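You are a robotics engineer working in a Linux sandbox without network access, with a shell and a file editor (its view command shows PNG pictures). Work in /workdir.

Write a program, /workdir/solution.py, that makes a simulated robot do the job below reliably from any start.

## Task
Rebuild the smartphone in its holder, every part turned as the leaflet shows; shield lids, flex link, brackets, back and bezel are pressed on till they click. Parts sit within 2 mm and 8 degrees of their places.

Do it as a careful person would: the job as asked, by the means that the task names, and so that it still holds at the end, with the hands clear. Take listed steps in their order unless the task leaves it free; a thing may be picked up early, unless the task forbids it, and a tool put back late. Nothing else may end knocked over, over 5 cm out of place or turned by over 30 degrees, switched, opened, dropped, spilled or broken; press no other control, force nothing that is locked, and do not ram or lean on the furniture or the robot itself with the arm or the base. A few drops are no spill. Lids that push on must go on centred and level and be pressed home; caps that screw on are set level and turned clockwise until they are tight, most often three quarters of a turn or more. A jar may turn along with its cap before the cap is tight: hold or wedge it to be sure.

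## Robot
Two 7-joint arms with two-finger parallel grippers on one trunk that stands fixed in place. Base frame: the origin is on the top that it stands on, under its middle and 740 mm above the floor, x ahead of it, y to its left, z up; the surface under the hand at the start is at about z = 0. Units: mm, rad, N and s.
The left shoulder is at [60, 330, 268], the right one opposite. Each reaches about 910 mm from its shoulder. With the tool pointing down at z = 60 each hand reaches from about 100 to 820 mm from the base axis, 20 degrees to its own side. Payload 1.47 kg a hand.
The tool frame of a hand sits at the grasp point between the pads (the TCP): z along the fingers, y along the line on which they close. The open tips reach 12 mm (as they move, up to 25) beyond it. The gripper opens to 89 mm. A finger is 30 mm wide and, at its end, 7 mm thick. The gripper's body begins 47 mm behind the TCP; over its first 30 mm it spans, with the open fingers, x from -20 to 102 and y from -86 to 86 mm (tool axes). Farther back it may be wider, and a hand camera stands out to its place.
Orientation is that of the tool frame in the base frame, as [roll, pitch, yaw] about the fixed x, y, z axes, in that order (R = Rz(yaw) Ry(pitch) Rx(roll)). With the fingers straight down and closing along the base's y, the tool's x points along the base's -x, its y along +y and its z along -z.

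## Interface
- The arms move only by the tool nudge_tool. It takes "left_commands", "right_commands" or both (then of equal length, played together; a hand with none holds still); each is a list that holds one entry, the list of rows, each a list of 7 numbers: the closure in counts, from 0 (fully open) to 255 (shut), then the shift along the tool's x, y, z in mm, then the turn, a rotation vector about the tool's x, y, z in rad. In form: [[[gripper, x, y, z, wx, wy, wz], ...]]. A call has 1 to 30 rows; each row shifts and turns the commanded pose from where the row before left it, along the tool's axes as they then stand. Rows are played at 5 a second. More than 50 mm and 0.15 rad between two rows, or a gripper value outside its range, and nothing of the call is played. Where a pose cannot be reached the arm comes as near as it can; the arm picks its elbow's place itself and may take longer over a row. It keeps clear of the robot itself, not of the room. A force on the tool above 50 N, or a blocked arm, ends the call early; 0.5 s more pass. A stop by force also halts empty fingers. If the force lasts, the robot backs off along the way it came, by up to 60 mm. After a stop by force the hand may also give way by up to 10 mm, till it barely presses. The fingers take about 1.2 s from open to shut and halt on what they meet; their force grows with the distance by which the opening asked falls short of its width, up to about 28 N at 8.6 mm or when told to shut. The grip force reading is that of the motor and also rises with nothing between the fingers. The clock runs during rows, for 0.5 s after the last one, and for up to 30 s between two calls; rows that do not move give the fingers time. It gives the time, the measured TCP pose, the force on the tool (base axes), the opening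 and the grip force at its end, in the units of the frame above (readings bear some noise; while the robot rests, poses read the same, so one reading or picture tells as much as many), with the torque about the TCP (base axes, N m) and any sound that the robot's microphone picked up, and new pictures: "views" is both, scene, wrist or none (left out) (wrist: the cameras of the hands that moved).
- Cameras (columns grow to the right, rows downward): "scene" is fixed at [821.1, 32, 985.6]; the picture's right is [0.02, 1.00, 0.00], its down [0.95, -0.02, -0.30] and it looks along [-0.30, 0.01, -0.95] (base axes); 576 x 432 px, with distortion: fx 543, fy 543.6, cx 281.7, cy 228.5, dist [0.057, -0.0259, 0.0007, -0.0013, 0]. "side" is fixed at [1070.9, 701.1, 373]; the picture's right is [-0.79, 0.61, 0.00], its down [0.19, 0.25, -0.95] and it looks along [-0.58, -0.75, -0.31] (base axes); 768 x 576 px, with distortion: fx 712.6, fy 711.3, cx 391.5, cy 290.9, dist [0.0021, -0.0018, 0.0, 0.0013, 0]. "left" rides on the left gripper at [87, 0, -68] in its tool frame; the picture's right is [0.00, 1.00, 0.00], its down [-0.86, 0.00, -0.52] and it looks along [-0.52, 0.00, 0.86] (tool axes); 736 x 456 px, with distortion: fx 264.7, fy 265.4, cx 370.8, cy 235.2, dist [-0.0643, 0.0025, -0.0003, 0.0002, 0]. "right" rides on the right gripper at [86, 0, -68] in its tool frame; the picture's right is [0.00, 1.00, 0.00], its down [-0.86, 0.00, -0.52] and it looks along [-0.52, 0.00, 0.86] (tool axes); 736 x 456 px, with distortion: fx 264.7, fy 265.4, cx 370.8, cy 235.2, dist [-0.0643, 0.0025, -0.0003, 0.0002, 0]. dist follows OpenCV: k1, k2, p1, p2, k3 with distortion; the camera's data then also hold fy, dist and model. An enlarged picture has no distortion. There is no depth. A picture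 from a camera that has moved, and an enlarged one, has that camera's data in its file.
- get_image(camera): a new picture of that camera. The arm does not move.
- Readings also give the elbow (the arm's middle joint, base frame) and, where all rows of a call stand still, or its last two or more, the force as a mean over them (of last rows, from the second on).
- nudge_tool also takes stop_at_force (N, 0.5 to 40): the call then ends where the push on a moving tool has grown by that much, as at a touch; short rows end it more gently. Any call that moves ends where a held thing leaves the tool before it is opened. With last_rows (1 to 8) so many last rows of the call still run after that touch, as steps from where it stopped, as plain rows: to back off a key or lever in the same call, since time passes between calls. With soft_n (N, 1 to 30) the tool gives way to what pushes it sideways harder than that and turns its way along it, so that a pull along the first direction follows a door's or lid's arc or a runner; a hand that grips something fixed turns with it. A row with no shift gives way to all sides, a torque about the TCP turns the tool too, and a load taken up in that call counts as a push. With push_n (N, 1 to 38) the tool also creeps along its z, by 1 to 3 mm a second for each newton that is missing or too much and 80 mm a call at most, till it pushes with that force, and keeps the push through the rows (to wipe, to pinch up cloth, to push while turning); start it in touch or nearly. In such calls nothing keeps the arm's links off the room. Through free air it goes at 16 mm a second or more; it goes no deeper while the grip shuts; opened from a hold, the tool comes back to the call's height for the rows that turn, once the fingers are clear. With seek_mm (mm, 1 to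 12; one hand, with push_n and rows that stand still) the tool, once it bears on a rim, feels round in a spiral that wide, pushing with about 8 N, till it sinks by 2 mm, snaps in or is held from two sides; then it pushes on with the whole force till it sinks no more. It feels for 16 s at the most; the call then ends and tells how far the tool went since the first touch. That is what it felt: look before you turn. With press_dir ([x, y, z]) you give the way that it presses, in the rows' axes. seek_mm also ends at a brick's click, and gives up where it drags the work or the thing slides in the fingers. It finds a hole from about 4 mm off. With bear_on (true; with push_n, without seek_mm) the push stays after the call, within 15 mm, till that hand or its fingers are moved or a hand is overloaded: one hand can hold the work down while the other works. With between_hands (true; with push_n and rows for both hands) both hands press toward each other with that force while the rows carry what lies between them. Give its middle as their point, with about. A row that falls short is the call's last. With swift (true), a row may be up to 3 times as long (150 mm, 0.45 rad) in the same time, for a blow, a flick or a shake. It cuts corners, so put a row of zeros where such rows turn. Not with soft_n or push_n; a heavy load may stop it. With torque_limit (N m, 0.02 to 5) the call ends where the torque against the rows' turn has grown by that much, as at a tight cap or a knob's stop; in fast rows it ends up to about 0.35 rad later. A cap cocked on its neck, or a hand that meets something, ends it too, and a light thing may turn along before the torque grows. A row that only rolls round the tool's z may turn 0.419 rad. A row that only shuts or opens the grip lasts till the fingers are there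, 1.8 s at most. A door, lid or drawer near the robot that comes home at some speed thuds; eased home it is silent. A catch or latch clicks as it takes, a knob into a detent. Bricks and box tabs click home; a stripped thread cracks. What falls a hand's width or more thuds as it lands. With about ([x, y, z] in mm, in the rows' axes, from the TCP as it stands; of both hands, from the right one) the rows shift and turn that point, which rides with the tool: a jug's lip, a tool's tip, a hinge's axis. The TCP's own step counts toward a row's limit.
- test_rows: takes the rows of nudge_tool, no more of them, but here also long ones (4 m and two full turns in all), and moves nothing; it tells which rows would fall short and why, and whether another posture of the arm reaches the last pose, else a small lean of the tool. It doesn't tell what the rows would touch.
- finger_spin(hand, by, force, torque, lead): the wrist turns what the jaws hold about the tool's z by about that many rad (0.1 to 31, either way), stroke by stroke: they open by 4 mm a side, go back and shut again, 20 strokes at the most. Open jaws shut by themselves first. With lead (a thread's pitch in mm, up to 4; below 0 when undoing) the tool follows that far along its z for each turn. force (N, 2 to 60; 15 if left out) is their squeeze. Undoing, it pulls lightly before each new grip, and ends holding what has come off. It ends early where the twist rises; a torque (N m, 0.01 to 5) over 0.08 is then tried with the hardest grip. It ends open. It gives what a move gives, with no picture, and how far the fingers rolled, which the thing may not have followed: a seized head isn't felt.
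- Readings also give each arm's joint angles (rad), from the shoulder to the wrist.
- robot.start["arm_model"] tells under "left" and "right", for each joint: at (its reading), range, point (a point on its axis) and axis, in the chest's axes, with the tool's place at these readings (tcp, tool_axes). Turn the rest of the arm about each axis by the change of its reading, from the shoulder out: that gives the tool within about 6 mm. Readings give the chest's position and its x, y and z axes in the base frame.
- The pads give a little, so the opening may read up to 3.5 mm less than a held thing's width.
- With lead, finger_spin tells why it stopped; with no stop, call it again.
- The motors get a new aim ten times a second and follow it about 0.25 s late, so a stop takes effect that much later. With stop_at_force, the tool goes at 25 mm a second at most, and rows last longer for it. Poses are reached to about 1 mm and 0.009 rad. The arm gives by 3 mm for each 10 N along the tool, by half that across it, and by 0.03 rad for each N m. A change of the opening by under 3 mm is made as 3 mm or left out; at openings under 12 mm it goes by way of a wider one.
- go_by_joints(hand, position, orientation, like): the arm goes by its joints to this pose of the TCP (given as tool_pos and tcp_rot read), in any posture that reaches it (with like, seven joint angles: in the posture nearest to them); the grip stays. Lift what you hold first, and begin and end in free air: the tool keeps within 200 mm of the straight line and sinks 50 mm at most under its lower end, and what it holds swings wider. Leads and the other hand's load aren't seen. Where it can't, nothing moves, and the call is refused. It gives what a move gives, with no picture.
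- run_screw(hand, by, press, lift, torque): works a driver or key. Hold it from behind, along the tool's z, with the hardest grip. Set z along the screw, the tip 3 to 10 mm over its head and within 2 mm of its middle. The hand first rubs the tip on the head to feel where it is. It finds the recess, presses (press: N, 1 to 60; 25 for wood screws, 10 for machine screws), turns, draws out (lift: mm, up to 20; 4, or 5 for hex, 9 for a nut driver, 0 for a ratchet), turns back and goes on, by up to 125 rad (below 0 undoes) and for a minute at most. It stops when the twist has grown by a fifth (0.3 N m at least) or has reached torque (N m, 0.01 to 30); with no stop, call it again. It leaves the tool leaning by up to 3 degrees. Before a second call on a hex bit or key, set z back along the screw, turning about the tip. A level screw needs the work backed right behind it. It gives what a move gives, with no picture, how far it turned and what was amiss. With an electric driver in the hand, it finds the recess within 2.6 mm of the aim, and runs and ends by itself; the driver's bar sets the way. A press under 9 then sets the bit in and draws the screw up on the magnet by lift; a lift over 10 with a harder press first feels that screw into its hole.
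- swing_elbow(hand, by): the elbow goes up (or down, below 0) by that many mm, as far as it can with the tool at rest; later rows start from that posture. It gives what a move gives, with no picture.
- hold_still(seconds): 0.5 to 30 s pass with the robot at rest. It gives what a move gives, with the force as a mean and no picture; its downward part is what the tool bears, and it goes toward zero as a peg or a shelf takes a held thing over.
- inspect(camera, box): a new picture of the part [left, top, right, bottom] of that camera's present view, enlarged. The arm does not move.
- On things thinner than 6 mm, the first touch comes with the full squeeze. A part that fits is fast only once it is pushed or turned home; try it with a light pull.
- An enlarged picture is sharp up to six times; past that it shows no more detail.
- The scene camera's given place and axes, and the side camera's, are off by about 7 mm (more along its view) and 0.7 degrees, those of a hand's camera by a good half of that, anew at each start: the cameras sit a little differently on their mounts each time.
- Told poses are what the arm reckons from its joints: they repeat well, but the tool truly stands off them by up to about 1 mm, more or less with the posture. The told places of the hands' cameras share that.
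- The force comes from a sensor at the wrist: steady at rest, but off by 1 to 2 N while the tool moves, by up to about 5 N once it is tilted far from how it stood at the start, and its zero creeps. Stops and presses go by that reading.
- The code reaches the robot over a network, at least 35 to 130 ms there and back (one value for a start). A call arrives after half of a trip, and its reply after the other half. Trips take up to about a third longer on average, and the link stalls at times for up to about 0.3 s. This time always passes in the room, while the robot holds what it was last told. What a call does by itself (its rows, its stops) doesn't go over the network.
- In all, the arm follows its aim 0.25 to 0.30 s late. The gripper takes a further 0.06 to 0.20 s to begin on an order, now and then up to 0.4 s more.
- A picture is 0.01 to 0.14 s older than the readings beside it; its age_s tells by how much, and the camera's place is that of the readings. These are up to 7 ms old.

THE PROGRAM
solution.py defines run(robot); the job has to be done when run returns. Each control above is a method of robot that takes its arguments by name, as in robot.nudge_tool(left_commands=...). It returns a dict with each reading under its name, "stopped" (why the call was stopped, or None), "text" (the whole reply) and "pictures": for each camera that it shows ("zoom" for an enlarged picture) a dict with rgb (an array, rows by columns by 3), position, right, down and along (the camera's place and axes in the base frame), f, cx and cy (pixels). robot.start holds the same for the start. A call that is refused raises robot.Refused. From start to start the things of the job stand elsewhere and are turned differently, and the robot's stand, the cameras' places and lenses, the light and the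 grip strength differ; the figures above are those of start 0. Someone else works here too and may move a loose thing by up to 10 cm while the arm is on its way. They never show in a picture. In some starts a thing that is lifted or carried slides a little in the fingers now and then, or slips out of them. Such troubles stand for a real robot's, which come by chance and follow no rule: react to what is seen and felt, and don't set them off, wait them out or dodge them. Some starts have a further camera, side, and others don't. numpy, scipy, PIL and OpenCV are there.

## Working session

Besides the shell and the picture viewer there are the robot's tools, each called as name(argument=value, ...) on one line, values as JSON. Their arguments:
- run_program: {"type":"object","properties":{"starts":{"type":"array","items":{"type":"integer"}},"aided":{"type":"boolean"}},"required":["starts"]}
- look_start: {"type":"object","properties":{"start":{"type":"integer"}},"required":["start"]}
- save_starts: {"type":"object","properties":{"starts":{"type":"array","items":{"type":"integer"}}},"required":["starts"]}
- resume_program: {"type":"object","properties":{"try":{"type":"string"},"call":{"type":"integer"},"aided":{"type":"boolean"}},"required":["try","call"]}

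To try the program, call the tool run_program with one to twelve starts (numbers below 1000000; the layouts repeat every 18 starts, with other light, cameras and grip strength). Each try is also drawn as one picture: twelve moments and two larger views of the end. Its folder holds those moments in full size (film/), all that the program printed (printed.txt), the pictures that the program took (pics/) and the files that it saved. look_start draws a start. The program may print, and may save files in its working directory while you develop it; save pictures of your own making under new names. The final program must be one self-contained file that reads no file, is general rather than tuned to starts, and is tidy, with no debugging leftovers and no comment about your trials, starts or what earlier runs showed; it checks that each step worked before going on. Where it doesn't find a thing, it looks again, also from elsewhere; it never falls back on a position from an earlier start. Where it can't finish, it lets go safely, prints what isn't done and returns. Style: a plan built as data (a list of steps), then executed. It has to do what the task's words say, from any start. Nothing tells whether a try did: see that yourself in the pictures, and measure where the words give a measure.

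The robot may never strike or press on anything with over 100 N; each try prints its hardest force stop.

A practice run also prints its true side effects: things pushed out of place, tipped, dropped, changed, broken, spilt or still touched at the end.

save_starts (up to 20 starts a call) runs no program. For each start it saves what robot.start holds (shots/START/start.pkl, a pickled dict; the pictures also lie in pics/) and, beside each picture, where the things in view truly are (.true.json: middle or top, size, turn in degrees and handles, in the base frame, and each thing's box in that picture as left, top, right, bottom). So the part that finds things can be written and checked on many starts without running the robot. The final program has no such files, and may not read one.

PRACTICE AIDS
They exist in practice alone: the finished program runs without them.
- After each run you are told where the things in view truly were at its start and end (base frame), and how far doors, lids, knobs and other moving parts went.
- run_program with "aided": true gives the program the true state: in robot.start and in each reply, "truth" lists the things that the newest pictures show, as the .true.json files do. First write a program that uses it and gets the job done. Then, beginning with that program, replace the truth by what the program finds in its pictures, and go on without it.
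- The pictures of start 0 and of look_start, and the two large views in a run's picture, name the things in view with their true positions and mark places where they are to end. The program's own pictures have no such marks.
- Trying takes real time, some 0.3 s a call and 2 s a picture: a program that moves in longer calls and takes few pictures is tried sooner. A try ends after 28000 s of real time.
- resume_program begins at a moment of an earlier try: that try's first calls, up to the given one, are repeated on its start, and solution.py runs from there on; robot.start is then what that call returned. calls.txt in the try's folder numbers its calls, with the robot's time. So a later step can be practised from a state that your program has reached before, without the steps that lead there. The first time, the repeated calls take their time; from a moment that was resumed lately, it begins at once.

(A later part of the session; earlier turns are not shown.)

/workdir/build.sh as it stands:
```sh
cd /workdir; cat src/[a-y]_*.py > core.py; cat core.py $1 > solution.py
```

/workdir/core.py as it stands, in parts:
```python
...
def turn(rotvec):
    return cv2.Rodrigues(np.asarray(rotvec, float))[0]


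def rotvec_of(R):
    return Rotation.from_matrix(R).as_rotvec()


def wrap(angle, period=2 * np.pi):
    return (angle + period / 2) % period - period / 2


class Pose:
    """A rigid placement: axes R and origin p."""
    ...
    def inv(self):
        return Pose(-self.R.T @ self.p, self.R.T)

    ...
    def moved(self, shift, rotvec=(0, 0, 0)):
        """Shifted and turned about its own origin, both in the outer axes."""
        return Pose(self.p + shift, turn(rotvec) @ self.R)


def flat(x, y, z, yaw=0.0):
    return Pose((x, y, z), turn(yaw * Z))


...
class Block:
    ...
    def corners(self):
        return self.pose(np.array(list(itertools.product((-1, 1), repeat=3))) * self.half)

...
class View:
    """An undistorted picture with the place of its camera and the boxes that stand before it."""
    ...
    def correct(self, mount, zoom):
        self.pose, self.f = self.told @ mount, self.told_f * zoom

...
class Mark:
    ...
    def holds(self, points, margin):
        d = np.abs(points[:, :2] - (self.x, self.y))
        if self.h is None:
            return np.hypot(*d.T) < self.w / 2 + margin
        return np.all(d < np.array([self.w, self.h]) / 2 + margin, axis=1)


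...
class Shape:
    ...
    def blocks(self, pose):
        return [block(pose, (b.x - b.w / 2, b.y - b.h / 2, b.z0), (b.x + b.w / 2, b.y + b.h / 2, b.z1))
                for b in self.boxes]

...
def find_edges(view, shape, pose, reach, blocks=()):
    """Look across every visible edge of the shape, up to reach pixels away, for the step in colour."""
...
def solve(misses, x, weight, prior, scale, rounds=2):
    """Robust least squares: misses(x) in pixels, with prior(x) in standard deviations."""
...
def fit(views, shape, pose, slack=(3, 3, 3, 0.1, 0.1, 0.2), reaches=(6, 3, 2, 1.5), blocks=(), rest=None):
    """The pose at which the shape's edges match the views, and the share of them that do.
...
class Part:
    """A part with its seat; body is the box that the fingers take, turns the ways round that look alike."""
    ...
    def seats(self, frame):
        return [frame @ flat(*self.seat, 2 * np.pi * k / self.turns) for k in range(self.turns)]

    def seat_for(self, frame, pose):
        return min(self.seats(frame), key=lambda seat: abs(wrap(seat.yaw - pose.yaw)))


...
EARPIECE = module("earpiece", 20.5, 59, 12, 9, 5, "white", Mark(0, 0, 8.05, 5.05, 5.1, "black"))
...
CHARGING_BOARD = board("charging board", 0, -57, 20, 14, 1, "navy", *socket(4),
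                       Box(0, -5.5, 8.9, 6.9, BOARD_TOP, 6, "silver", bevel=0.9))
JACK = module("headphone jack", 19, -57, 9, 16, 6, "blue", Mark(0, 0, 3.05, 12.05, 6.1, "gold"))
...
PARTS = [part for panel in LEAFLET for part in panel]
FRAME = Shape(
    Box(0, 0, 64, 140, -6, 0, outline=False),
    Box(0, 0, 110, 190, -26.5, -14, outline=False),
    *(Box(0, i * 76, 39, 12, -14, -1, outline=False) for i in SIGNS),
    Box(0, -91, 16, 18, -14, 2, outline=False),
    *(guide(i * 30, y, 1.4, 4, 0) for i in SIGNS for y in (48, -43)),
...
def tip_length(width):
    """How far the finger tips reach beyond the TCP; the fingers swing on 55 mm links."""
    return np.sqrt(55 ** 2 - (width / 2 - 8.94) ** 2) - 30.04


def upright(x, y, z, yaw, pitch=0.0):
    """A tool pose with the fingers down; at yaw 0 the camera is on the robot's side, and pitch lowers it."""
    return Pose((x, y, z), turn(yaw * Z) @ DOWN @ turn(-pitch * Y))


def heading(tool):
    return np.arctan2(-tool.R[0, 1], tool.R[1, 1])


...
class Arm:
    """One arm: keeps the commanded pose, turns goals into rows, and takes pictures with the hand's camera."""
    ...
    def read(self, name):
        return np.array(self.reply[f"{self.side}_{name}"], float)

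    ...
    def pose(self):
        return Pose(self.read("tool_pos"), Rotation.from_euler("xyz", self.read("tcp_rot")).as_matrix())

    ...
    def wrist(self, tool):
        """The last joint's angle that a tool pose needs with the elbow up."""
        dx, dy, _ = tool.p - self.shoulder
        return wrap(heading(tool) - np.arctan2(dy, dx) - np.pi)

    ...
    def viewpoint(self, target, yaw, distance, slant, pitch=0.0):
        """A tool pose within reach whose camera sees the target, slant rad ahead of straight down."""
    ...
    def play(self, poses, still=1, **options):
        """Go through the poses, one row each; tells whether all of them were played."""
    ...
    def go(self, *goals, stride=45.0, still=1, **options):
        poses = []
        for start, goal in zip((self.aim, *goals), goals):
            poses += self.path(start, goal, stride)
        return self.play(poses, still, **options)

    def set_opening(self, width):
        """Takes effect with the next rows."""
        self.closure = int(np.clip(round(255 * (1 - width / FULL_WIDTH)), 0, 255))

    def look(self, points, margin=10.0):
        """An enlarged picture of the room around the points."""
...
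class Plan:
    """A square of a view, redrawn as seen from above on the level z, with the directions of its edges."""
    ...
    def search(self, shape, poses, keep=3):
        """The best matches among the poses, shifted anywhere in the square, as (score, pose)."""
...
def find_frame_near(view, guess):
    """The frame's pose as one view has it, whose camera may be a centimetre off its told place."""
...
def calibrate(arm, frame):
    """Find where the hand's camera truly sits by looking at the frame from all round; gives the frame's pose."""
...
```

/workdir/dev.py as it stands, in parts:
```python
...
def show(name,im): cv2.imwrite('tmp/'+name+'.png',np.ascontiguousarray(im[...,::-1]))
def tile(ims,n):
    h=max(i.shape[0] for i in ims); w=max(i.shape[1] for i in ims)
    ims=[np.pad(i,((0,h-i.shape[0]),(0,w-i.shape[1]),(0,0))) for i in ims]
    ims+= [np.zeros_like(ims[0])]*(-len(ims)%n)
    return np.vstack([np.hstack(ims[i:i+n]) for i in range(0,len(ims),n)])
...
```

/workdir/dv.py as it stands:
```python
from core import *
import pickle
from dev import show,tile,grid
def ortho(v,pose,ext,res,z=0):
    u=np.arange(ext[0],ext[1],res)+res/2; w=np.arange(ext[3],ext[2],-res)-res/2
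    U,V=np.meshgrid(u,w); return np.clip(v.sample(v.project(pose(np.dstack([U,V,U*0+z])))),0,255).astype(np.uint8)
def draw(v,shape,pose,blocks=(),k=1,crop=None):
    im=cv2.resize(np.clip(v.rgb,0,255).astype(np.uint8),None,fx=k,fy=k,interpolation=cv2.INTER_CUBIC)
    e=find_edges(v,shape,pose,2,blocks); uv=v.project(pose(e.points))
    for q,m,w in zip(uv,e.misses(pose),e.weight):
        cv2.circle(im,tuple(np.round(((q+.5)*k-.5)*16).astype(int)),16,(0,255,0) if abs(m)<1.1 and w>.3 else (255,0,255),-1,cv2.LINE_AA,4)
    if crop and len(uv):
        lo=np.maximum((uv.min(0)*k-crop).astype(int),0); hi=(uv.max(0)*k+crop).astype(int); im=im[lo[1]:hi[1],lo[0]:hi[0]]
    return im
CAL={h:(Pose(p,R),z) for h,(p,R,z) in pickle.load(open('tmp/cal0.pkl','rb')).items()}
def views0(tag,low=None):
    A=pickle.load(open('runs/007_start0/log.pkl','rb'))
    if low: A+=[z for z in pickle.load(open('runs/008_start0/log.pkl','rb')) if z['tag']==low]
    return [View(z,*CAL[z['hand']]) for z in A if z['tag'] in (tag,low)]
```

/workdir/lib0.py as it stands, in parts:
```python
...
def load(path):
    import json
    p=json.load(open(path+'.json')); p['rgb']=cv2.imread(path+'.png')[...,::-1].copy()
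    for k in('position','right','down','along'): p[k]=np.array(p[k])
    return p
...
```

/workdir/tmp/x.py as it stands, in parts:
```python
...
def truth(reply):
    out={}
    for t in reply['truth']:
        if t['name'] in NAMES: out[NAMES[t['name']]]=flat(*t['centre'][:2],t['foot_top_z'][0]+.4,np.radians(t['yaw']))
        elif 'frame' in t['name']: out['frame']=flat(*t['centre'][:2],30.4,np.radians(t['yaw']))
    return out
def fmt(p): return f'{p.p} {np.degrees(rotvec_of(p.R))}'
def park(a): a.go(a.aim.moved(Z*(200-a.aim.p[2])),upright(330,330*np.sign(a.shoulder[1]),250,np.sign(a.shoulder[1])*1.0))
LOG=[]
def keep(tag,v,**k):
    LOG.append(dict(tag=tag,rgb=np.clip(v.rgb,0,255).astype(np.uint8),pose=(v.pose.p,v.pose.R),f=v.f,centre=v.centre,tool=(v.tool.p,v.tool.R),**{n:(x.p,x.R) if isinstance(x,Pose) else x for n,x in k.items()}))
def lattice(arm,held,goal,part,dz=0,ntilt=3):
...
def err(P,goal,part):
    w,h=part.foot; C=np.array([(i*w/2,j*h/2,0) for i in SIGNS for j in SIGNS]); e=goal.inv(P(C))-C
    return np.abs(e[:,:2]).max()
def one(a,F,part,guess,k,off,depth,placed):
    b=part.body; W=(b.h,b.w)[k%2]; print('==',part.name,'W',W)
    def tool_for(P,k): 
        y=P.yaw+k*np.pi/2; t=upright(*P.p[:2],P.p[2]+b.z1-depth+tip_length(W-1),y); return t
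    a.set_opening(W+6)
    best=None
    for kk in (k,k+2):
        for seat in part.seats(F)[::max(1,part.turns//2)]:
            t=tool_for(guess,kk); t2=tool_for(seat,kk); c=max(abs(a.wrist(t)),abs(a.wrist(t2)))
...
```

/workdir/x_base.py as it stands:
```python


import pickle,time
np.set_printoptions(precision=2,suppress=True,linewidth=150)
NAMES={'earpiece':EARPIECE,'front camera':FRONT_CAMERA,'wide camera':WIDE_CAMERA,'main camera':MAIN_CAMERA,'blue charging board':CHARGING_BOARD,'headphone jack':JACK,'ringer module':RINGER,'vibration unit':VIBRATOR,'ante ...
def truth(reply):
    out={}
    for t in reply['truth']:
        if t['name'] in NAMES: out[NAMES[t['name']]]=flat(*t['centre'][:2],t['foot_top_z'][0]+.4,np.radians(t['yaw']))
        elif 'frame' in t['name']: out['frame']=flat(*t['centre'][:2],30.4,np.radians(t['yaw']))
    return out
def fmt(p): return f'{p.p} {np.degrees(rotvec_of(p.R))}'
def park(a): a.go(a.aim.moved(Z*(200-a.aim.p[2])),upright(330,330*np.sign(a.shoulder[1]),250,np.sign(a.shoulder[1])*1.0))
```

run_program(starts=[0], aided=true)

```text
start 0: the program ran to its end; ended at 170 s after 141 calls; force stops 0; side effects: none; picture: runs/014_start0/film.png
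truly, at the start (base frame, mm): clamped phone frame middle [576.0, 9.0, 18.0], turned 94.0 degrees; main camera middle [452.0, 124.0, 7.0], turned -127.0 degrees; wide camera middle [397.0, 40.0, 7.0], turned 41.0 degrees; front camera middle [495.0, -181.0, 7.0], turned -97.0 degrees; earpiece middle [403.0, 88.0, 7.0], turned 114.0 degrees; ringer module middle [663.0, 93.0, 7.0], turned -157.0 degrees; headphone jack middle [626.0, 398.0, 7.0], turned -155.0 degrees; vibration unit middle [598.0, 278.0, 7.0], turned 146.0 degrees; antenna module middle [422.0, -35.0, 7.0], turned -162.0 degrees; fingerprint sensor middle [584.0, -274.0, 7.0], turned -153.0 degrees; green main board middle [530.0, -120.0, 15.0], turned 90.0 degrees; blue charging board middle [546.0, 190.0, 16.0], turned 90.0 degrees; smartphone battery middle [565.0, -220.0, 16.0], turned 90.0 degrees; large shield lid middle [610.0, -80.0, 15.0], turned 90.0 degrees; small shield lid middle [610.0, -140.0, 15.0], turned 90.0 degrees; main flex link middle [480.0, 260.0, 14.0], turned 90.0 degrees
truly, at the end (base frame, mm): clamped phone frame middle [576.0, 9.0, 18.0], turned 94.0 degrees; main camera middle [450.0, 125.0, 7.0], turned -126.0 degrees; wide camera middle [397.0, 40.0, 7.0], turned 42.0 degrees; front camera middle [495.0, -181.0, 7.0], turned -97.0 degrees; earpiece middle [403.0, 88.0, 7.0], turned 114.0 degrees; ringer module middle [663.0, 92.0, 7.0], turned -157.0 degrees; headphone jack middle [626.0, 398.0, 7.0], turned -155.0 degrees; vibration unit middle [598.0, 278.0, 7.0], turned 146.0 degrees; antenna module middle [422.0, -35.0, 7.0], turned -161.0 degrees; fingerprint sensor middle [584.0, -274.0, 7.0], turned -153.0 degrees; green main board middle [530.0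, -120.0, 15.0], turned 90.0 degrees; blue charging board middle [546.0, 190.0, 16.0], turned 90.0 degrees; smartphone battery middle [565.0, -220.0, 16.0], turned 90.0 degrees; large shield lid middle [610.0, -80.0, 15.0], turned 90.0 degrees; small shield lid middle [610.0, -140.0, 15.0], turned 90.0 degrees; main flex link middle [480.0, 260.0, 14.0], turned 90.0 degrees
f 22.2 [-0.9  0.9  5. ] tool moved [0.84 0.26 2.19]
 held [ 0.11  0.   28.46] turn [0. 0. 0.] 0.0 w 0.0
== main camera W 14
 rest [452.05 123.81   4.  ] [  -0.21    0.36 -126.92] 0.61
 open: stereo [-7.01  0.63 28.43] own [-7.11  0.46 28.41] 0.45 depth 1.98 True
 shut w 10.4 f 27.9 [-0.2  0.3  3.7] tool moved [0.46 0.09 1.49]
 held [-7.01  0.   28.43] turn [ 0. -0.  0.] 0.0 w 0.0
== charging board W 22
 rest [544.97 189.82  13.78] [ 0.19  0.18 89.96] 0.77
 open: stereo [ 6.34 -0.58 26.52] own [ 6.71 -0.84 26.52] 0.94 depth 1.62 True
 shut w 0.0 f 22.3 [0.3 0.7 6.5] tool moved [1.92 0.29 3.07]
 held [ 6.21  0.5  26.52] turn [-0.08  0.03  0.06] 0.24 w 0.0
== headphone jack W 16
 rest [625.95 397.88   4.04] [  -0.75   -0.09 -155.35] 0.86
 open: stereo [ 9.66 -0.02 29.63] own [ 9.82  0.05 29.64] 0.97 depth 1.31 True
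 shut w 0.0 f 21.4 [-0.3  0.1  1.2] tool moved [0.08 0.76 0.26]
 held [10.5   0.39 29.62] turn [0.14 0.   0.21] 0.52 w 0.0
 over: slip [ 0.03 -0.29 -0.  ] frame [-0.12  0.11  0.38] 0.13 0.97
 aligned in 5 [ 0.1  -0.12  0.93] [ 0.08 -0.11  0.32]
     [ 0.3  -0.23 -0.17] [ 0.  -0.2  0.1] 
     [ 0.21 -0.03 -1.17] [-0.1  0.   0.1] 
     [ 0.6  -0.06 -2.18] [0.  0.  0.1] 
     [ 0.3  -0.14 -2.97] [ 0.  -0.1  0.1] 
 after True [ 0.29 -0.08  0.48] [-0.32  0.97 -0.31] 0.54 1.0 heard False
== ringer W 16
 rest [662.97  92.89   4.08] [  -0.61   -0.08 -156.77] 0.92
 open: stereo [-7.95 -0.84 29.81] own [-7.64 -0.94 29.83] 0.87 depth 1.13 True
 shut w 0.0 f 22.6 [0.4 0.2 1.2] tool moved [0.   0.56 0.16]
 held [-7.95  0.   29.81] turn [-0. -0.  0.] 0.0 w 0.0
== vibration unit W 10
 rest [597.97 277.81   4.32] [  0.22   0.3  146.17] 0.82
 open: stereo [ 8.06 -0.96 34.2 ] own [ 8.25 -0.75 34.19] 0.77 depth -4.42 False
 shut w 0.0 f 22.3 [-0.1  0.   0.2] tool moved [-0.38  0.49 -0.54]
 held [ 7.22 -0.29 34.2 ] turn [ 0.21  0.1  -0.12] 0.65 w 0.0
 over: slip [-0.29  0.19  0.  ] frame [0.15 0.14 0.54] 0.43 1.0
 aligned in 3 [-0.13 -0.08  1.3 ] [-1.1   0.2   0.19]
     [-0.14 -0.18  0.2 ] [0.1 0.1 0.3] 
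     [-0.23  0.02 -0.7 ] [ 0.1 -0.1  0.3] 
     [-0.03  0.01 -1.8 ] [0.1 0.  0.2] 
     [-0.24 -0.18 -2.8 ] [ 0.2 -0.1  0.3] 
 after True [-0.02  0.04  0.96] [-0.23  0.83  0.5 ] 0.49 1.0 heard False
== antenna W 8
 rest [422.07 -35.25   4.95] [  -0.23    0.27 -159.59] 0.51
 open: stereo [ 4.4  -0.73 28.34] own [ 4.52 -0.84 28.33] 1.0 depth 1.35 True
 shut w 0.0 f 22.2 [ 0.5 -0.6  1.7] tool moved [ 0.96 -0.32  0.  ]
 held [ 4.4   0.   28.34] turn [0. 0. 0.] 0.0 w 0.0
```

```bash
cd /workdir && head -12 runs/014_start0/printed.txt; cat > lv.py <<'E'
from dv import *
import sys
BY={p.name:p for p in PARTS}
def mk(z):
    v=View.__new__(View); v.pose=Pose(*z['pose']); v.f=z['f']; v.centre=z['centre']; v.rgb=z['rgb'].astype(np.float32); v.size=np.array(v.rgb.shape[1::-1]); v.blocks=[]; v.tool=Pose(*z['tool']); return v
def sheet(run,sel,n=4,fx=.6,name='a',over=True,gamma=.7):
    A=pickle.load(open(run+'/log.pkl','rb')); ims=[]
    for i,z in enumerate(A):
        if not sel(i,z): continue
        v=mk(z); im=draw(v,BY[z['part']].shape,Pose(*z['P'])) if over and 'P' in z else z['rgb']
        im=(255*(im/255)**gamma).astype(np.uint8); cv2.putText(im,f"{i} {z['tag']} {z.get('part','')}",(5,25),0,.9,(255,0,0),2); ims.append(im)
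    show(name,cv2.resize(tile(ims,n),None,fx=fx,fy=fx,interpolation=cv2.INTER_AREA))
E
python -c "
from lv import *
sheet('runs/014_start0',lambda i,z:z['tag'] in('open','held') and i<16,4,.55)"
```

```text
== earpiece W 9
 rest [403.15  87.87   4.7 ] [  0.4   -0.17 114.25] 0.68
 open: stereo [ 9.73  0.1  28.17] own [ 9.93  0.04 28.12] 0.96 depth 1.57 True
 shut w 0.0 f 22.1 [-0.1 -1.   1.9] tool moved [ 1.06 -0.38  0.57]
 held [ 9.73  0.21 28.17] turn [0.05 0.   0.05] 0.19 w 0.0
== wide camera W 12
 rest [396.89  39.75   4.15] [ 0.19 -0.42 42.06] 0.62
 open: stereo [ 0.11 -0.5  28.46] own [ 0.58 -0.47 28.44] 0.71 depth 1.89 True
 shut w 0.0 f 22.2 [-0.9  0.9  5. ] tool moved [0.84 0.26 2.19]
 held [ 0.11  0.   28.46] turn [0. 0. 0.] 0.0 w 0.0
== main camera W 14
 rest [452.05 123.81   4.  ] [  -0.21    0.36 -126.92] 0.61
```

View /workdir/tmp/a.png

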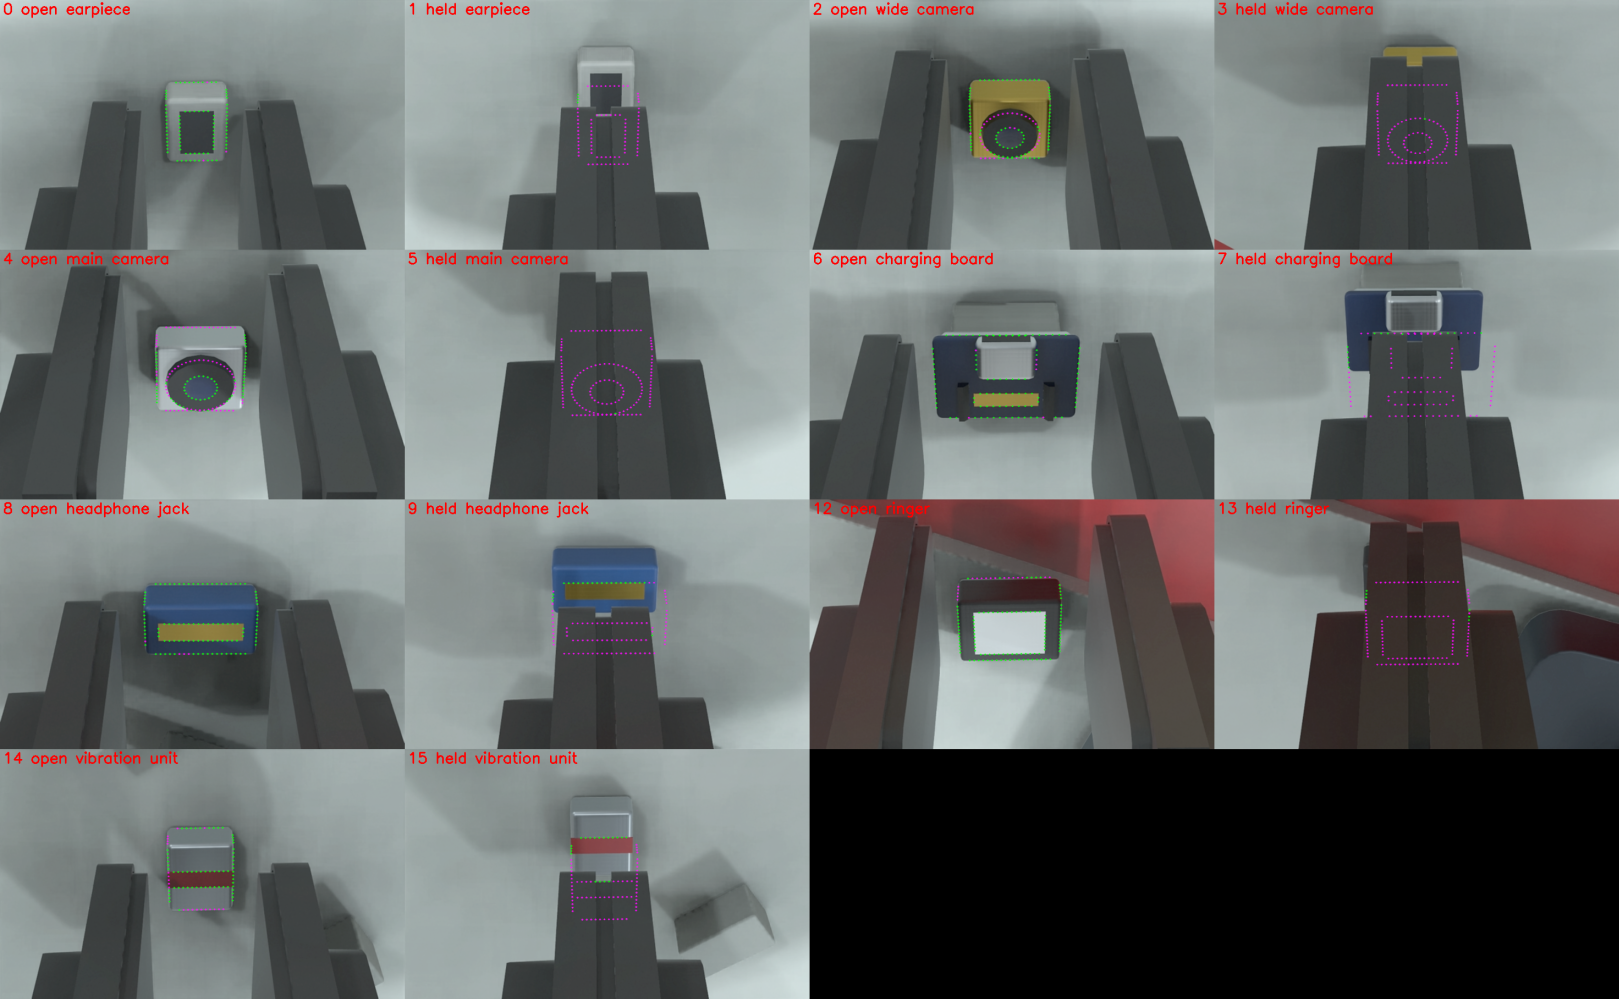

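```bash
cd /workdir && cat > x_grip.py <<'E'
def find(a,part,guess,k):
    b=part.body; W=(b.h,b.w)[k%2]
    t=upright(*guess.p[:2],guess.p[2]+b.z1+tip_length(W-1),guess.yaw+k*np.pi/2); C=part.shape.blocks(guess)[0].corners(); V=[]
    a.go(a.aim.moved(Z*max(0,90-a.aim.p[2])),a.viewpoint(guess.p,heading(t),140,0.05),still=2); V.append(a.look(C,12))
    a.go(t.moved(35*Z),still=2); V.append(a.look(C,12))
    c=Plan(V[0],guess.p,6+part.shape.radius,guess.p[2]+b.z1,.4).search(part.shape,[guess],1)[0][1]
    return fit(V,part.shape,c,(3,3,3,.01,.01,.2))
def run(robot):
    T=truth(robot.start); L,R=[Arm(robot,s) for s in('left','right')]; a=L
    park(R); F=calibrate(L,T['frame'])
    for part,k,depths in ((JACK,0,(5,4,3,2,1)),(EARPIECE,0,(4,3,2)),(CHARGING_BOARD,1,(4,3,2))):
        b=part.body; W=(b.h,b.w)[k%2]; a.set_opening(W+5); P=T[part]
        if abs(a.wrist(upright(*P.p,P.yaw+k*np.pi/2)))>2: k+=2
        P,s=find(a,part,P,k); print('==',part.name,W,fmt(P),round(s,2))
        for depth in depths:
            for under in (0.3,1,2,99):
                t=upright(*P.p[:2],P.p[2]+b.z1-depth+tip_length(W-1),P.yaw+k*np.pi/2)
                a.go(t,stride=5,still=2); T0=a.pose; d=P.p[2]+b.z1-(T0.p[2]-tip_length(W-1))
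                a.set_opening(W-under); a.play([],still=0); a.play([],still=2); w1,f1,fz=a.width,a.read('grip_force'),a.read('force')[2]; up=a.pose.p[2]-T0.p[2]
                a.go(a.aim.moved(3*Z),still=3); w2=a.width
                v=a.look(part.shape.blocks(P)[0].corners(),12); v.blocks=[]
                c=[fit([v],part.shape,P.moved(dz*Z),(.3,1,1,.1,.1,.1),(10,6,3,2,1.5)) for dz in (0,1.5,3)]; Q,s=max(c,key=lambda t:t[1])
                print(f' depth {d:.1f} under {under} w {w1} f {f1} fz {fz} up {up:.1f} | w {w2} f {a.read("grip_force")} rise {Q.p[2]-P.p[2]:.1f} tilt {np.degrees(Q.tilt):.1f} s {s:.2f}',a.reply['stopped'] or '')
                if w2<W-4: a.set_opening(W+5); a.play([],still=0)
                else: a.go(a.aim.moved(-3*Z),still=1); a.set_opening(W+5); a.play([],still=0)
            v=a.look(part.shape.blocks(P)[0].corners(),12); P,s=fit([v],part.shape,P,(1,1,.01,.001,.001,.1),(12,6,3,2,1.5))
E
cat x_base.py x_grip.py > tmp/x.py; sh build.sh tmp/x.py; python -c "import solution"
```

```text
(no output)
```

run_program(starts=[0], aided=true)

```text
start 0: the program ran to its end; ended at 368 s after 335 calls; force stops 0; side effects: none; picture: runs/015_start0/film.png
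truly, at the start (base frame, mm): clamped phone frame middle [576.0, 9.0, 18.0], turned 94.0 degrees; main camera middle [452.0, 124.0, 7.0], turned -127.0 degrees; wide camera middle [397.0, 40.0, 7.0], turned 41.0 degrees; front camera middle [495.0, -181.0, 7.0], turned -97.0 degrees; earpiece middle [403.0, 88.0, 7.0], turned 114.0 degrees; ringer module middle [663.0, 93.0, 7.0], turned -157.0 degrees; headphone jack middle [626.0, 398.0, 7.0], turned -155.0 degrees; vibration unit middle [598.0, 278.0, 7.0], turned 146.0 degrees; antenna module middle [422.0, -35.0, 7.0], turned -162.0 degrees; fingerprint sensor middle [584.0, -274.0, 7.0], turned -153.0 degrees; green main board middle [530.0, -120.0, 15.0], turned 90.0 degrees; blue charging board middle [546.0, 190.0, 16.0], turned 90.0 degrees; smartphone battery middle [565.0, -220.0, 16.0], turned 90.0 degrees; large shield lid middle [610.0, -80.0, 15.0], turned 90.0 degrees; small shield lid middle [610.0, -140.0, 15.0], turned 90.0 degrees; main flex link middle [480.0, 260.0, 14.0], turned 90.0 degrees
truly, at the end (base frame, mm): clamped phone frame middle [576.0, 9.0, 18.0], turned 94.0 degrees; main camera middle [452.0, 124.0, 7.0], turned -127.0 degrees; wide camera middle [397.0, 40.0, 7.0], turned 41.0 degrees; front camera middle [495.0, -181.0, 7.0], turned -97.0 degrees; earpiece middle [403.0, 88.0, 7.0], turned 112.0 degrees; ringer module middle [663.0, 93.0, 7.0], turned -157.0 degrees; headphone jack middle [627.0, 397.0, 7.0], turned -156.0 degrees; vibration unit middle [598.0, 278.0, 7.0], turned 146.0 degrees; antenna module middle [422.0, -35.0, 7.0], turned -162.0 degrees; fingerprint sensor middle [584.0, -274.0, 7.0], turned -153.0 degrees; green main board middle [530.0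, -120.0, 15.0], turned 90.0 degrees; blue charging board middle [546.0, 191.0, 16.0], turned 88.0 degrees; smartphone battery middle [565.0, -220.0, 16.0], turned 90.0 degrees; large shield lid middle [610.0, -80.0, 15.0], turned 90.0 degrees; small shield lid middle [610.0, -140.0, 15.0], turned 90.0 degrees; main flex link middle [480.0, 260.0, 14.0], turned 90.0 degrees
0.3 s 0.74 
 depth 2.0 under 1 w 8.0 f 0.2 fz 2.6 up 0.8 | w 8.0 f 0.0 rise 0.7 tilt 1.0 s 0.63 
 depth 2.1 under 2 w 6.4 f 0.4 fz 3.7 up 1.7 | w 6.1 f 0.2 rise 0.8 tilt 0.2 s 0.58 
 depth 1.6 under 99 w 0.0 f 21.8 fz 2.5 up 0.9 | w 0.0 f 21.1 rise -0.0 tilt 0.5 s 0.05 stopped in row 3 (left hand): the held thing left the tool; the commanded pose is now the measured one
 depth 0.9 under 0.3 w 8.0 f 0.2 fz 0.7 up 0.1 | w 8.0 f 0.1 rise 0.4 tilt 0.9 s 0.67 
 depth 0.9 under 1 w 8.0 f 0.6 fz 0.6 up 0.0 | w 8.0 f 0.1 rise 0.7 tilt 1.2 s 0.71 
 depth 1.0 under 2 w 6.1 f 0.0 fz 2.3 up 0.5 | w 6.1 f 0.0 rise 0.5 tilt 0.6 s 0.55 
 depth 1.5 under 99 w 0.0 f 22.3 fz 2.3 up 0.5 | w 0.0 f 21.4 rise -0.5 tilt 3.2 s 0.16 stopped in row 3 (left hand): the held thing left the tool; the commanded pose is now the measured one
 depth 1.1 under 0.3 w 8.0 f 0.1 fz 1.4 up 0.4 | w 8.0 f 0.0 rise 0.5 tilt 0.8 s 0.69 
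 depth 0.8 under 1 w 8.0 f 0.1 fz 0.5 up 0.0 | w 8.0 f 0.1 rise 0.6 tilt 0.4 s 0.67 
 depth 1.1 under 2 w 6.1 f 0.1 fz 2.0 up 0.6 | w 6.1 f 0.1 rise 0.6 tilt 0.5 s 0.56 
 depth 1.4 under 99 w 0.0 f 22.0 fz 0.3 up 1.2 | w 0.0 f 22.1 rise -0.9 tilt 4.5 s 0.22 
== charging board 22 [545.19 189.96  14.2 ] [ 0.15  0.09 89.98] 0.9
 depth 2.9 under 0.3 w 22.1 f 0.1 fz 0.9 up 0.3 | w 22.1 f 0.0 rise -0.4 tilt 0.4 s 0.93 
 depth 2.8 under 1 w 22.1 f 2.8 fz 0.5 up -0.1 | w 22.1 f 2.0 rise 2.4 tilt 1.1 s 0.85 
 depth 2.3 under 2 w 20.0 f 0.3 fz 2.8 up 1.0 | w 20.0 f 0.1 rise -0.8 tilt 1.3 s 0.69 
 depth 1.3 under 99 w 0.0 f 22.0 fz 5.2 up 2.5 | w 0.0 f 22.2 rise -0.5 tilt 3.1 s 0.29 
 depth 1.7 under 0.3 w 22.1 f 0.1 fz 0.5 up 0.0 | w 22.1 f 0.1 rise 0.1 tilt 0.3 s 0.92 
 depth 2.1 under 1 w 21.1 f 0.7 fz 1.6 up 0.3 | w 20.8 f 0.1 rise 0.1 tilt 0.4 s 0.80 
 depth 1.6 under 2 w 20.0 f 0.0 fz 1.8 up 0.5 | w 20.0 f 0.1 rise 0.3 tilt 2.3 s 0.68 
 depth 1.4 under 99 w 0.0 f 22.2 fz 5.2 up 2.5 | w 0.0 f 22.4 rise 0.0 tilt 0.6 s 0.30 stopped in row 3 (left hand): the held thing left the tool; the commanded pose is now the measured one
 depth 0.9 under 0.3 w 22.1 f 0.1 fz 0.3 up 0.0 | w 22.1 f 0.0 rise -0.5 tilt 0.6 s 0.80 
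 depth 1.0 under 1 w 20.8 f 0.1 fz 0.5 up 0.1 | w 20.8 f 0.0 rise -0.4 tilt 0.4 s 0.80 
 depth 0.9 under 2 w 20.0 f 0.0 fz 0.4 up 0.0 | w 20.0 f 0.1 rise -0.6 tilt 0.8 s 0.74 
 depth 0.8 under 99 w 0.0 f 22.2 fz 4.4 up 2.2 | w 0.0 f 22.2 rise -0.5 tilt 2.4 s 0.36 stopped in row 3 (left hand): the held thing left the tool; the commanded pose is now the measured one
```

```bash
cd /workdir && head -30 $(ls -d runs/* | tail -1)/printed.txt
```

```text
== headphone jack 16 [626.37 398.03   4.78] [  -0.42   -0.1  -155.3 ] 0.75
 depth 5.2 under 0.3 w 16.0 f 0.1 fz 0.1 up 0.0 | w 16.0 f 0.1 rise -0.4 tilt 1.8 s 0.89 
 depth 5.4 under 1 w 16.0 f 2.0 fz 0.1 up 0.0 | w 16.0 f 2.4 rise 2.7 tilt 1.2 s 1.00 
 depth 5.5 under 2 w 16.0 f 16.2 fz -0.1 up -0.1 | w 16.0 f 16.4 rise 2.7 tilt 3.2 s 0.72 
 depth 5.7 under 99 w 16.0 f 27.6 fz 0.0 up 0.0 | w 16.0 f 27.6 rise 2.5 tilt 1.3 s 0.73 
 depth 4.9 under 0.3 w 16.0 f 0.0 fz 0.2 up 0.1 | w 16.0 f 0.1 rise -0.4 tilt 0.7 s 0.77 
 depth 3.9 under 1 w 16.0 f 2.4 fz 0.0 up -0.1 | w 16.0 f 2.4 rise 1.4 tilt 0.9 s 0.87 
 depth 4.1 under 2 w 16.0 f 16.6 fz 0.1 up -0.1 | w 16.0 f 16.6 rise 3.1 tilt 0.7 s 0.54 
 depth 4.2 under 99 w 16.0 f 27.5 fz 0.0 up 0.0 | w 16.0 f 28.4 rise 3.1 tilt 0.5 s 0.54 
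 depth 3.5 under 0.3 w 16.0 f 0.0 fz 0.2 up 0.0 | w 16.0 f 0.0 rise -0.1 tilt 1.3 s 0.78 
 depth 3.8 under 1 w 16.0 f 2.5 fz 0.1 up 0.0 | w 16.0 f 1.7 rise 2.8 tilt 1.0 s 0.88 
 depth 2.7 under 2 w 13.6 f 0.0 fz 1.7 up 2.1 | w 13.6 f 0.0 rise -0.3 tilt 1.1 s 0.81 
 depth 0.9 under 99 w 0.0 f 23.0 fz 0.0 up 0.0 | w 0.0 f 22.8 rise 3.4 tilt 0.9 s 0.20 
 depth -0.1 under 0.3 w 16.0 f 0.0 fz 0.2 up -0.1 | w 16.0 f 0.2 rise -0.6 tilt 1.3 s 0.91 
 depth 0.1 under 1 w 14.7 f 0.0 fz 0.2 up 0.0 | w 14.7 f 0.1 rise -0.7 tilt 1.3 s 0.88 
 depth 0.0 under 2 w 14.1 f 0.0 fz 0.2 up -0.1 | w 14.1 f 0.0 rise -0.8 tilt 1.3 s 0.89 
 depth 0.4 under 99 w 0.0 f 22.5 fz 0.0 up 0.0 | w 0.0 f 22.6 rise -0.1 tilt 1.6 s 0.25 
 depth -0.8 under 0.3 w 16.0 f 0.0 fz 0.0 up 0.0 | w 16.0 f 0.2 rise -0.3 tilt 1.2 s 0.99 
 depth -0.6 under 1 w 14.7 f 0.0 fz 0.2 up 0.0 | w 14.7 f 0.0 rise -0.0 tilt 1.5 s 0.83 
 depth -0.5 under 2 w 14.1 f 0.1 fz 0.3 up -0.1 | w 14.1 f 0.0 rise 0.0 tilt 2.3 s 0.75 
 depth -0.9 under 99 w 0.0 f 22.5 fz 0.0 up 0.0 | w 0.0 f 23.0 rise 0.4 tilt 0.1 s 0.27 
== earpiece 9 [403.06  87.83   4.37] [  0.44  -0.24 114.25] 0.97
 depth 1.8 under 0.3 w 8.0 f 0.2 fz 1.9 up 0.6 | w 8.0 f 0.1 rise 0.9 tilt 0.3 s 0.74 
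 depth 2.0 under 1 w 8.0 f 0.2 fz 2.6 up 0.8 | w 8.0 f 0.0 rise 0.7 tilt 1.0 s 0.63 
 depth 2.1 under 2 w 6.4 f 0.4 fz 3.7 up 1.7 | w 6.1 f 0.2 rise 0.8 tilt 0.2 s 0.58 
 depth 1.6 under 99 w 0.0 f 21.8 fz 2.5 up 0.9 | w 0.0 f 21.1 rise -0.0 tilt 0.5 s 0.05 stopped in row 3 (left hand): the held thing left the tool; the commanded pose is now the measured one
 depth 0.9 under 0.3 w 8.0 f 0.2 fz 0.7 up 0.1 | w 8.0 f 0.1 rise 0.4 tilt 0.9 s 0.67 
 depth 0.9 under 1 w 8.0 f 0.6 fz 0.6 up 0.0 | w 8.0 f 0.1 rise 0.7 tilt 1.2 s 0.71 
 depth 1.0 under 2 w 6.1 f 0.0 fz 2.3 up 0.5 | w 6.1 f 0.0 rise 0.5 tilt 0.6 s 0.55 
 depth 1.5 under 99 w 0.0 f 22.3 fz 2.3 up 0.5 | w 0.0 f 21.4 rise -0.5 tilt 3.2 s 0.16 stopped in row 3 (left hand): the held thing left the tool; the commanded pose is now the measured one
```

```bash
cd /workdir
cat > t1.py <<'E'
from dv import *
np.set_printoptions(precision=2,suppress=True,linewidth=150)
A=pickle.load(open('runs/007_start0/log.pkl','rb')); B=pickle.load(open('runs/006_start0/log.pkl','rb'))
print({k:v for k,v in B[0].items() if k not in('rgb','tool','J')})
F=flat(576.1,9,30.4,np.radians(93.6))
for h in ('left','right'):
  L=[z for z in A if z['tag']=='frame' and z['hand']==h]+(B if h=='left' else [])
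  E=[]
  for z in L:
    v=View(z,*CAL[h]); p,s=find_frame_near(v,F)
    if s>.8: E.append(find_edges(v,FRAME,p,1.5))
  print(h,len(E))
  for mode in ('none','f','fxfy','all','k'):
    def misses(x):
        r=[]
        for e,own in zip(E,x[18:].reshape(-1,3)):
            v=e.view; v.correct(Pose(x[6:9],turn(x[9:12])),1)
            q=v.pose.inv(F.moved(x[:3]+own,x[3:6])(e.points)); q=q[:,:2]/q[:,2:]
            q=q*(1+x[12]+np.array([0,x[13]]))*(1+x[16]*(q*q).sum(1,keepdims=True))+x[14:16]
            r.append(np.sum((v.centre+v.f*q-e.found)*e.normals,1)-x[17])
        return np.concatenate(r)
    sig=np.array({'none':[0,0,0,0,0],'f':[1,0,0,0,0],'fxfy':[1,1,0,0,0],'all':[1,1,1,1,0],'k':[1,1,1,1,1]}[mode])*.03+1e-7
    x=np.zeros(18+3*len(E)); w=np.concatenate([e.weight for e in E])
    for sc in (5,2,.5,.3): x=solve(misses,x,w,lambda y:np.r_[y[6:9]/10,y[12:17]/sig,y[18:]/.1],sc)
    print(mode,x[:3],x[6:9],x[9:17]*1e3,'edge bias',x[17].round(2),'med',np.median(abs(misses(x))).round(3),'scatter',x[18:].reshape(-1,3).std(0))
E
python t1.py
```

```text
{'position': array([514.7,   4.4, 143. ]), 'right': array([-0.07,  1.  , -0.  ]), 'down': array([0.86, 0.06, 0.51]), 'along': array([ 0.51,  0.03, -0.86]), 'f': 365.9, 'cx': 368.8, 'cy': 251.0, 'age_s': 0.126, 'tag': 'frame', 'hand': 'left', 'P': array([576.,   9.,  26.]), 'width': 88.8, 'box': [np.float64(128.97806391800162), np.float64(70.49444511114766), np.float64(613.188590233791), np.float64(370.4944451111477)]}
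left 31
none [-0.02 -0.09  0.09] [-1.05  2.78  8.91] [-0.45  2.8   5.87  0.   -0.   -0.   -0.   -0.  ] edge bias -0.06 med 0.071 scatter [0.17 0.18 0.2 ]
f [-0.02 -0.09  0.07] [-1.05  2.76  8.83] [-0.54  2.8   5.88  0.66 -0.   -0.   -0.   -0.  ] edge bias -0.06 med 0.07 scatter [0.17 0.18 0.2 ]
fxfy [-0.02 -0.09  0.2 ] [-1.06  3.01  8.85] [ 0.61  2.85  5.88  0.11 -1.06 -0.   -0.   -0.  ] edge bias -0.06 med 0.068 scatter [0.16 0.18 0.2 ]
all [-0.02 -0.09  0.13] [-1.07  2.83  9.07] [ 1.89  2.3   6.18 -0.88 -0.48 -0.64 -2.25 -0.  ] edge bias -0.06 med 0.066 scatter [0.16 0.18 0.19]
k [-0.02 -0.09  0.13] [-1.07  2.82  9.09] [ 1.73  2.29  6.17 -0.93 -0.49 -0.65 -2.1  -0.59] edge bias -0.06 med 0.066 scatter [0.17 0.18 0.19]
right 7
none [-1.39 -0.63 -0.04] [-0.77 -6.83  3.01] [-0.45  4.09  1.07  0.   -0.   -0.   -0.    0.  ] edge bias 0.04 med 0.063 scatter [0.09 0.21 0.21]
f [-1.39 -0.63 -0.11] [-0.79 -6.98  1.99] [-1.11  4.19  1.12  5.61 -0.   -0.    0.    0.  ] edge bias 0.04 med 0.06 scatter [0.09 0.21 0.21]
fxfy [-1.39 -0.63 -0.1 ] [-0.79 -6.95  2.04] [-0.96  4.2   1.08  5.34 -0.1  -0.    0.    0.  ] edge bias 0.04 med 0.06 scatter [0.09 0.21 0.21]
all [-1.39 -0.63 -0.1 ] [-0.86 -6.92  1.81] [-1.83  3.36  0.99  6.55 -0.16 -1.19  1.05  0.  ] edge bias 0.04 med 0.061 scatter [0.09 0.21 0.2 ]
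k [-1.39 -0.63 -0.11] [-0.86 -6.91  1.76] [-1.93  3.3   1.    6.68 -0.18 -1.26  1.21  1.47] edge bias 0.04 med 0.061 scatter [0.09 0.21 0.2 ]
```

```bash
cd /workdir && python - <<'E'
s=open('x_ins.py').read()
open('x_lib.py','w').write(s[:s.index('def one(')]+open('x_grip.py').read().split('def run(')[0])
E
cat >> x_lib.py <<'E'
def align(a,H,top,part,h=1.0,tol=.08,n=6):
    for i in range(n):
        P=a.pose@H; dz=np.round(h-(P.p[2]-top.p[2])); c,e,d,r=lattice(a,H,top,part,dz)
        if err(P,top,part)<max(tol,e+.03) and dz==0: break
        a.play([a.aim.moved(d,r)],still=2)
    return i
def pick(a,part,P,k,depth,under=2,off=0,touch=True,pitch=0):
    b=part.body; W=(b.h,b.w)[k%2]; a.set_opening(W+5)
    P,s=find(a,part,P,k); t=upright(*P.p[:2],P.p[2]+tip_length(W+5),P.yaw+k*np.pi/2); t=t.moved(t.R[:,0]*off)
    a.go(t.moved((b.z1+4)*Z))
    if touch:
        a.go(t.moved(-3*Z),stride=2,stop_at_force=2.5,still=0); a.go(a.aim.moved(-Z),still=2); z=a.pose.p[2]-tip_length(a.width); print('  mat',round(z-P.p[2],2),a.read('force')); P=P.moved((z+.03-P.p[2])*Z)
        a.go(a.aim.moved(2*Z),still=1)
    for i in range(3):
        d=P.p[2]+b.z1-(a.pose.p[2]-tip_length(W))
        if abs(d-depth)<.6: break
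        a.go(a.aim.moved(np.round(d-depth)*Z),stride=3,still=2)
    T0=a.pose; v=a.look(part.shape.blocks(P)[0].corners(),12); P1,s=fit([v],part.shape,P,(1,1,.02,.003,.003,.05)); H0=v.tool.inv@P1
    a.set_opening(W-under); a.play([],still=0); a.play([],still=2); print(f'  pick {part.name} depth {d:.2f} w {a.width} f {a.read("grip_force")} up {a.pose.p[2]-T0.p[2]:.2f} dx {(P1.p-P.p)}')
    a.go(a.aim.moved(10*Z),still=2); H=Pose(H0.p*(1,0,1),turn(-wrap(H0.yaw,np.pi/2)*Z)@H0.R)
    v=a.look(part.shape.blocks(a.pose@H)[0].corners(),12); P1,s=fit([v],part.shape,v.tool@H,(1,1,.05,.03,.03,.03),(12,6,3,2,1.5)); H1=v.tool.inv@P1; keep('held',v,part=part.name,P=P1)
    print('  held',H1.p-H.p,'turn',np.degrees(rotvec_of(H1.R@H.R.T)),round(s,2),'w',a.width); return H1,W
def measure(a,part,H,F0,others=(),zs=.05):
    v=a.look(part.shape.blocks(a.pose@H)[0].corners(),28)
    P1,s=fit([v],part.shape,v.tool@H,(1,1,zs,.03,.03,.03),(6,3,2,1.5))
    f,s2=fit([v],FRAME,F0,(1,1,.3,.001,.001,.003),(6,3,2,1.5),[*others,*part.shape.blocks(P1)]); keep('over',v,part=part.name,P=P1,F=f)
    return v.tool.inv@P1,f,s,s2
E
cat > x_cap.py <<'E'
def run(robot):
    T=truth(robot.start); L,R=[Arm(robot,s) for s in('left','right')]; a=L
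    park(R); F=calibrate(L,T['frame'])
    robot.swing_elbow(hand='left',by=200); L.reply=robot.hold_still(seconds=.5); L.aim=L.pose
    part=JACK; P=T[part]; k=0
    if abs(a.wrist(upright(*P.p,P.yaw+k*np.pi/2)))>2: k+=2
    try:
        H,W=pick(a,part,P,k,3.6)
        part=Part('headphone jack',JACK.shape,JACK.seat)
        seat=min(part.seats(F),key=lambda s:abs(a.wrist(s@H.inv))); top=seat.moved(2.2*Z); tt=top.moved(4*Z)@H.inv
        a.go(a.aim.moved(Z*(80-a.aim.p[2])),tt.moved(12*Z),tt,still=2)
        H1,f,s,s2=measure(a,part,H,F); print('over',H1.p-H.p,f.p-F.p,s,s2); H=H1; top=part.seat_for(f,top).moved(2.2*Z)
        for ax in (0,1):
            for o in (0,.3,.6,.9,1.2,1.6,-.3,-.6,-.9,-1.2,-1.6):
                align(a,H,top.moved(top.R[:,ax]*o),part,.7); s=f'ax{ax} {o}: {(top.inv@a.pose@H).p}'
                for i in range(4):
                    a.play([a.aim.moved(-Z)],still=2); q=(top.inv@a.pose@H).p; fz=top.R.T@a.read('force'); s+=f' | {q[ax]:.2f} {q[2]:.2f} f {fz[ax]:.1f} {fz[2]:.1f}'
                    if fz[2]>6 or q[2]<-1.1: break
                print(s); a.play([a.aim.moved((i+1)*Z)],still=2)
                if abs(o)>1.5:
                    H1,f1,s,s2=measure(a,part,H,f); print('  slip',H1.p-H.p,np.degrees(rotvec_of(H1.R@H.R.T)),f1.p-f.p,round(s,2),a.width); H=H1
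    finally: pickle.dump(LOG,open('log.pkl','wb'))
E
cat x_base.py x_lib.py x_cap.py > tmp/x.py; sh build.sh tmp/x.py; python -c "import solution"
```

```text
(no output)
```

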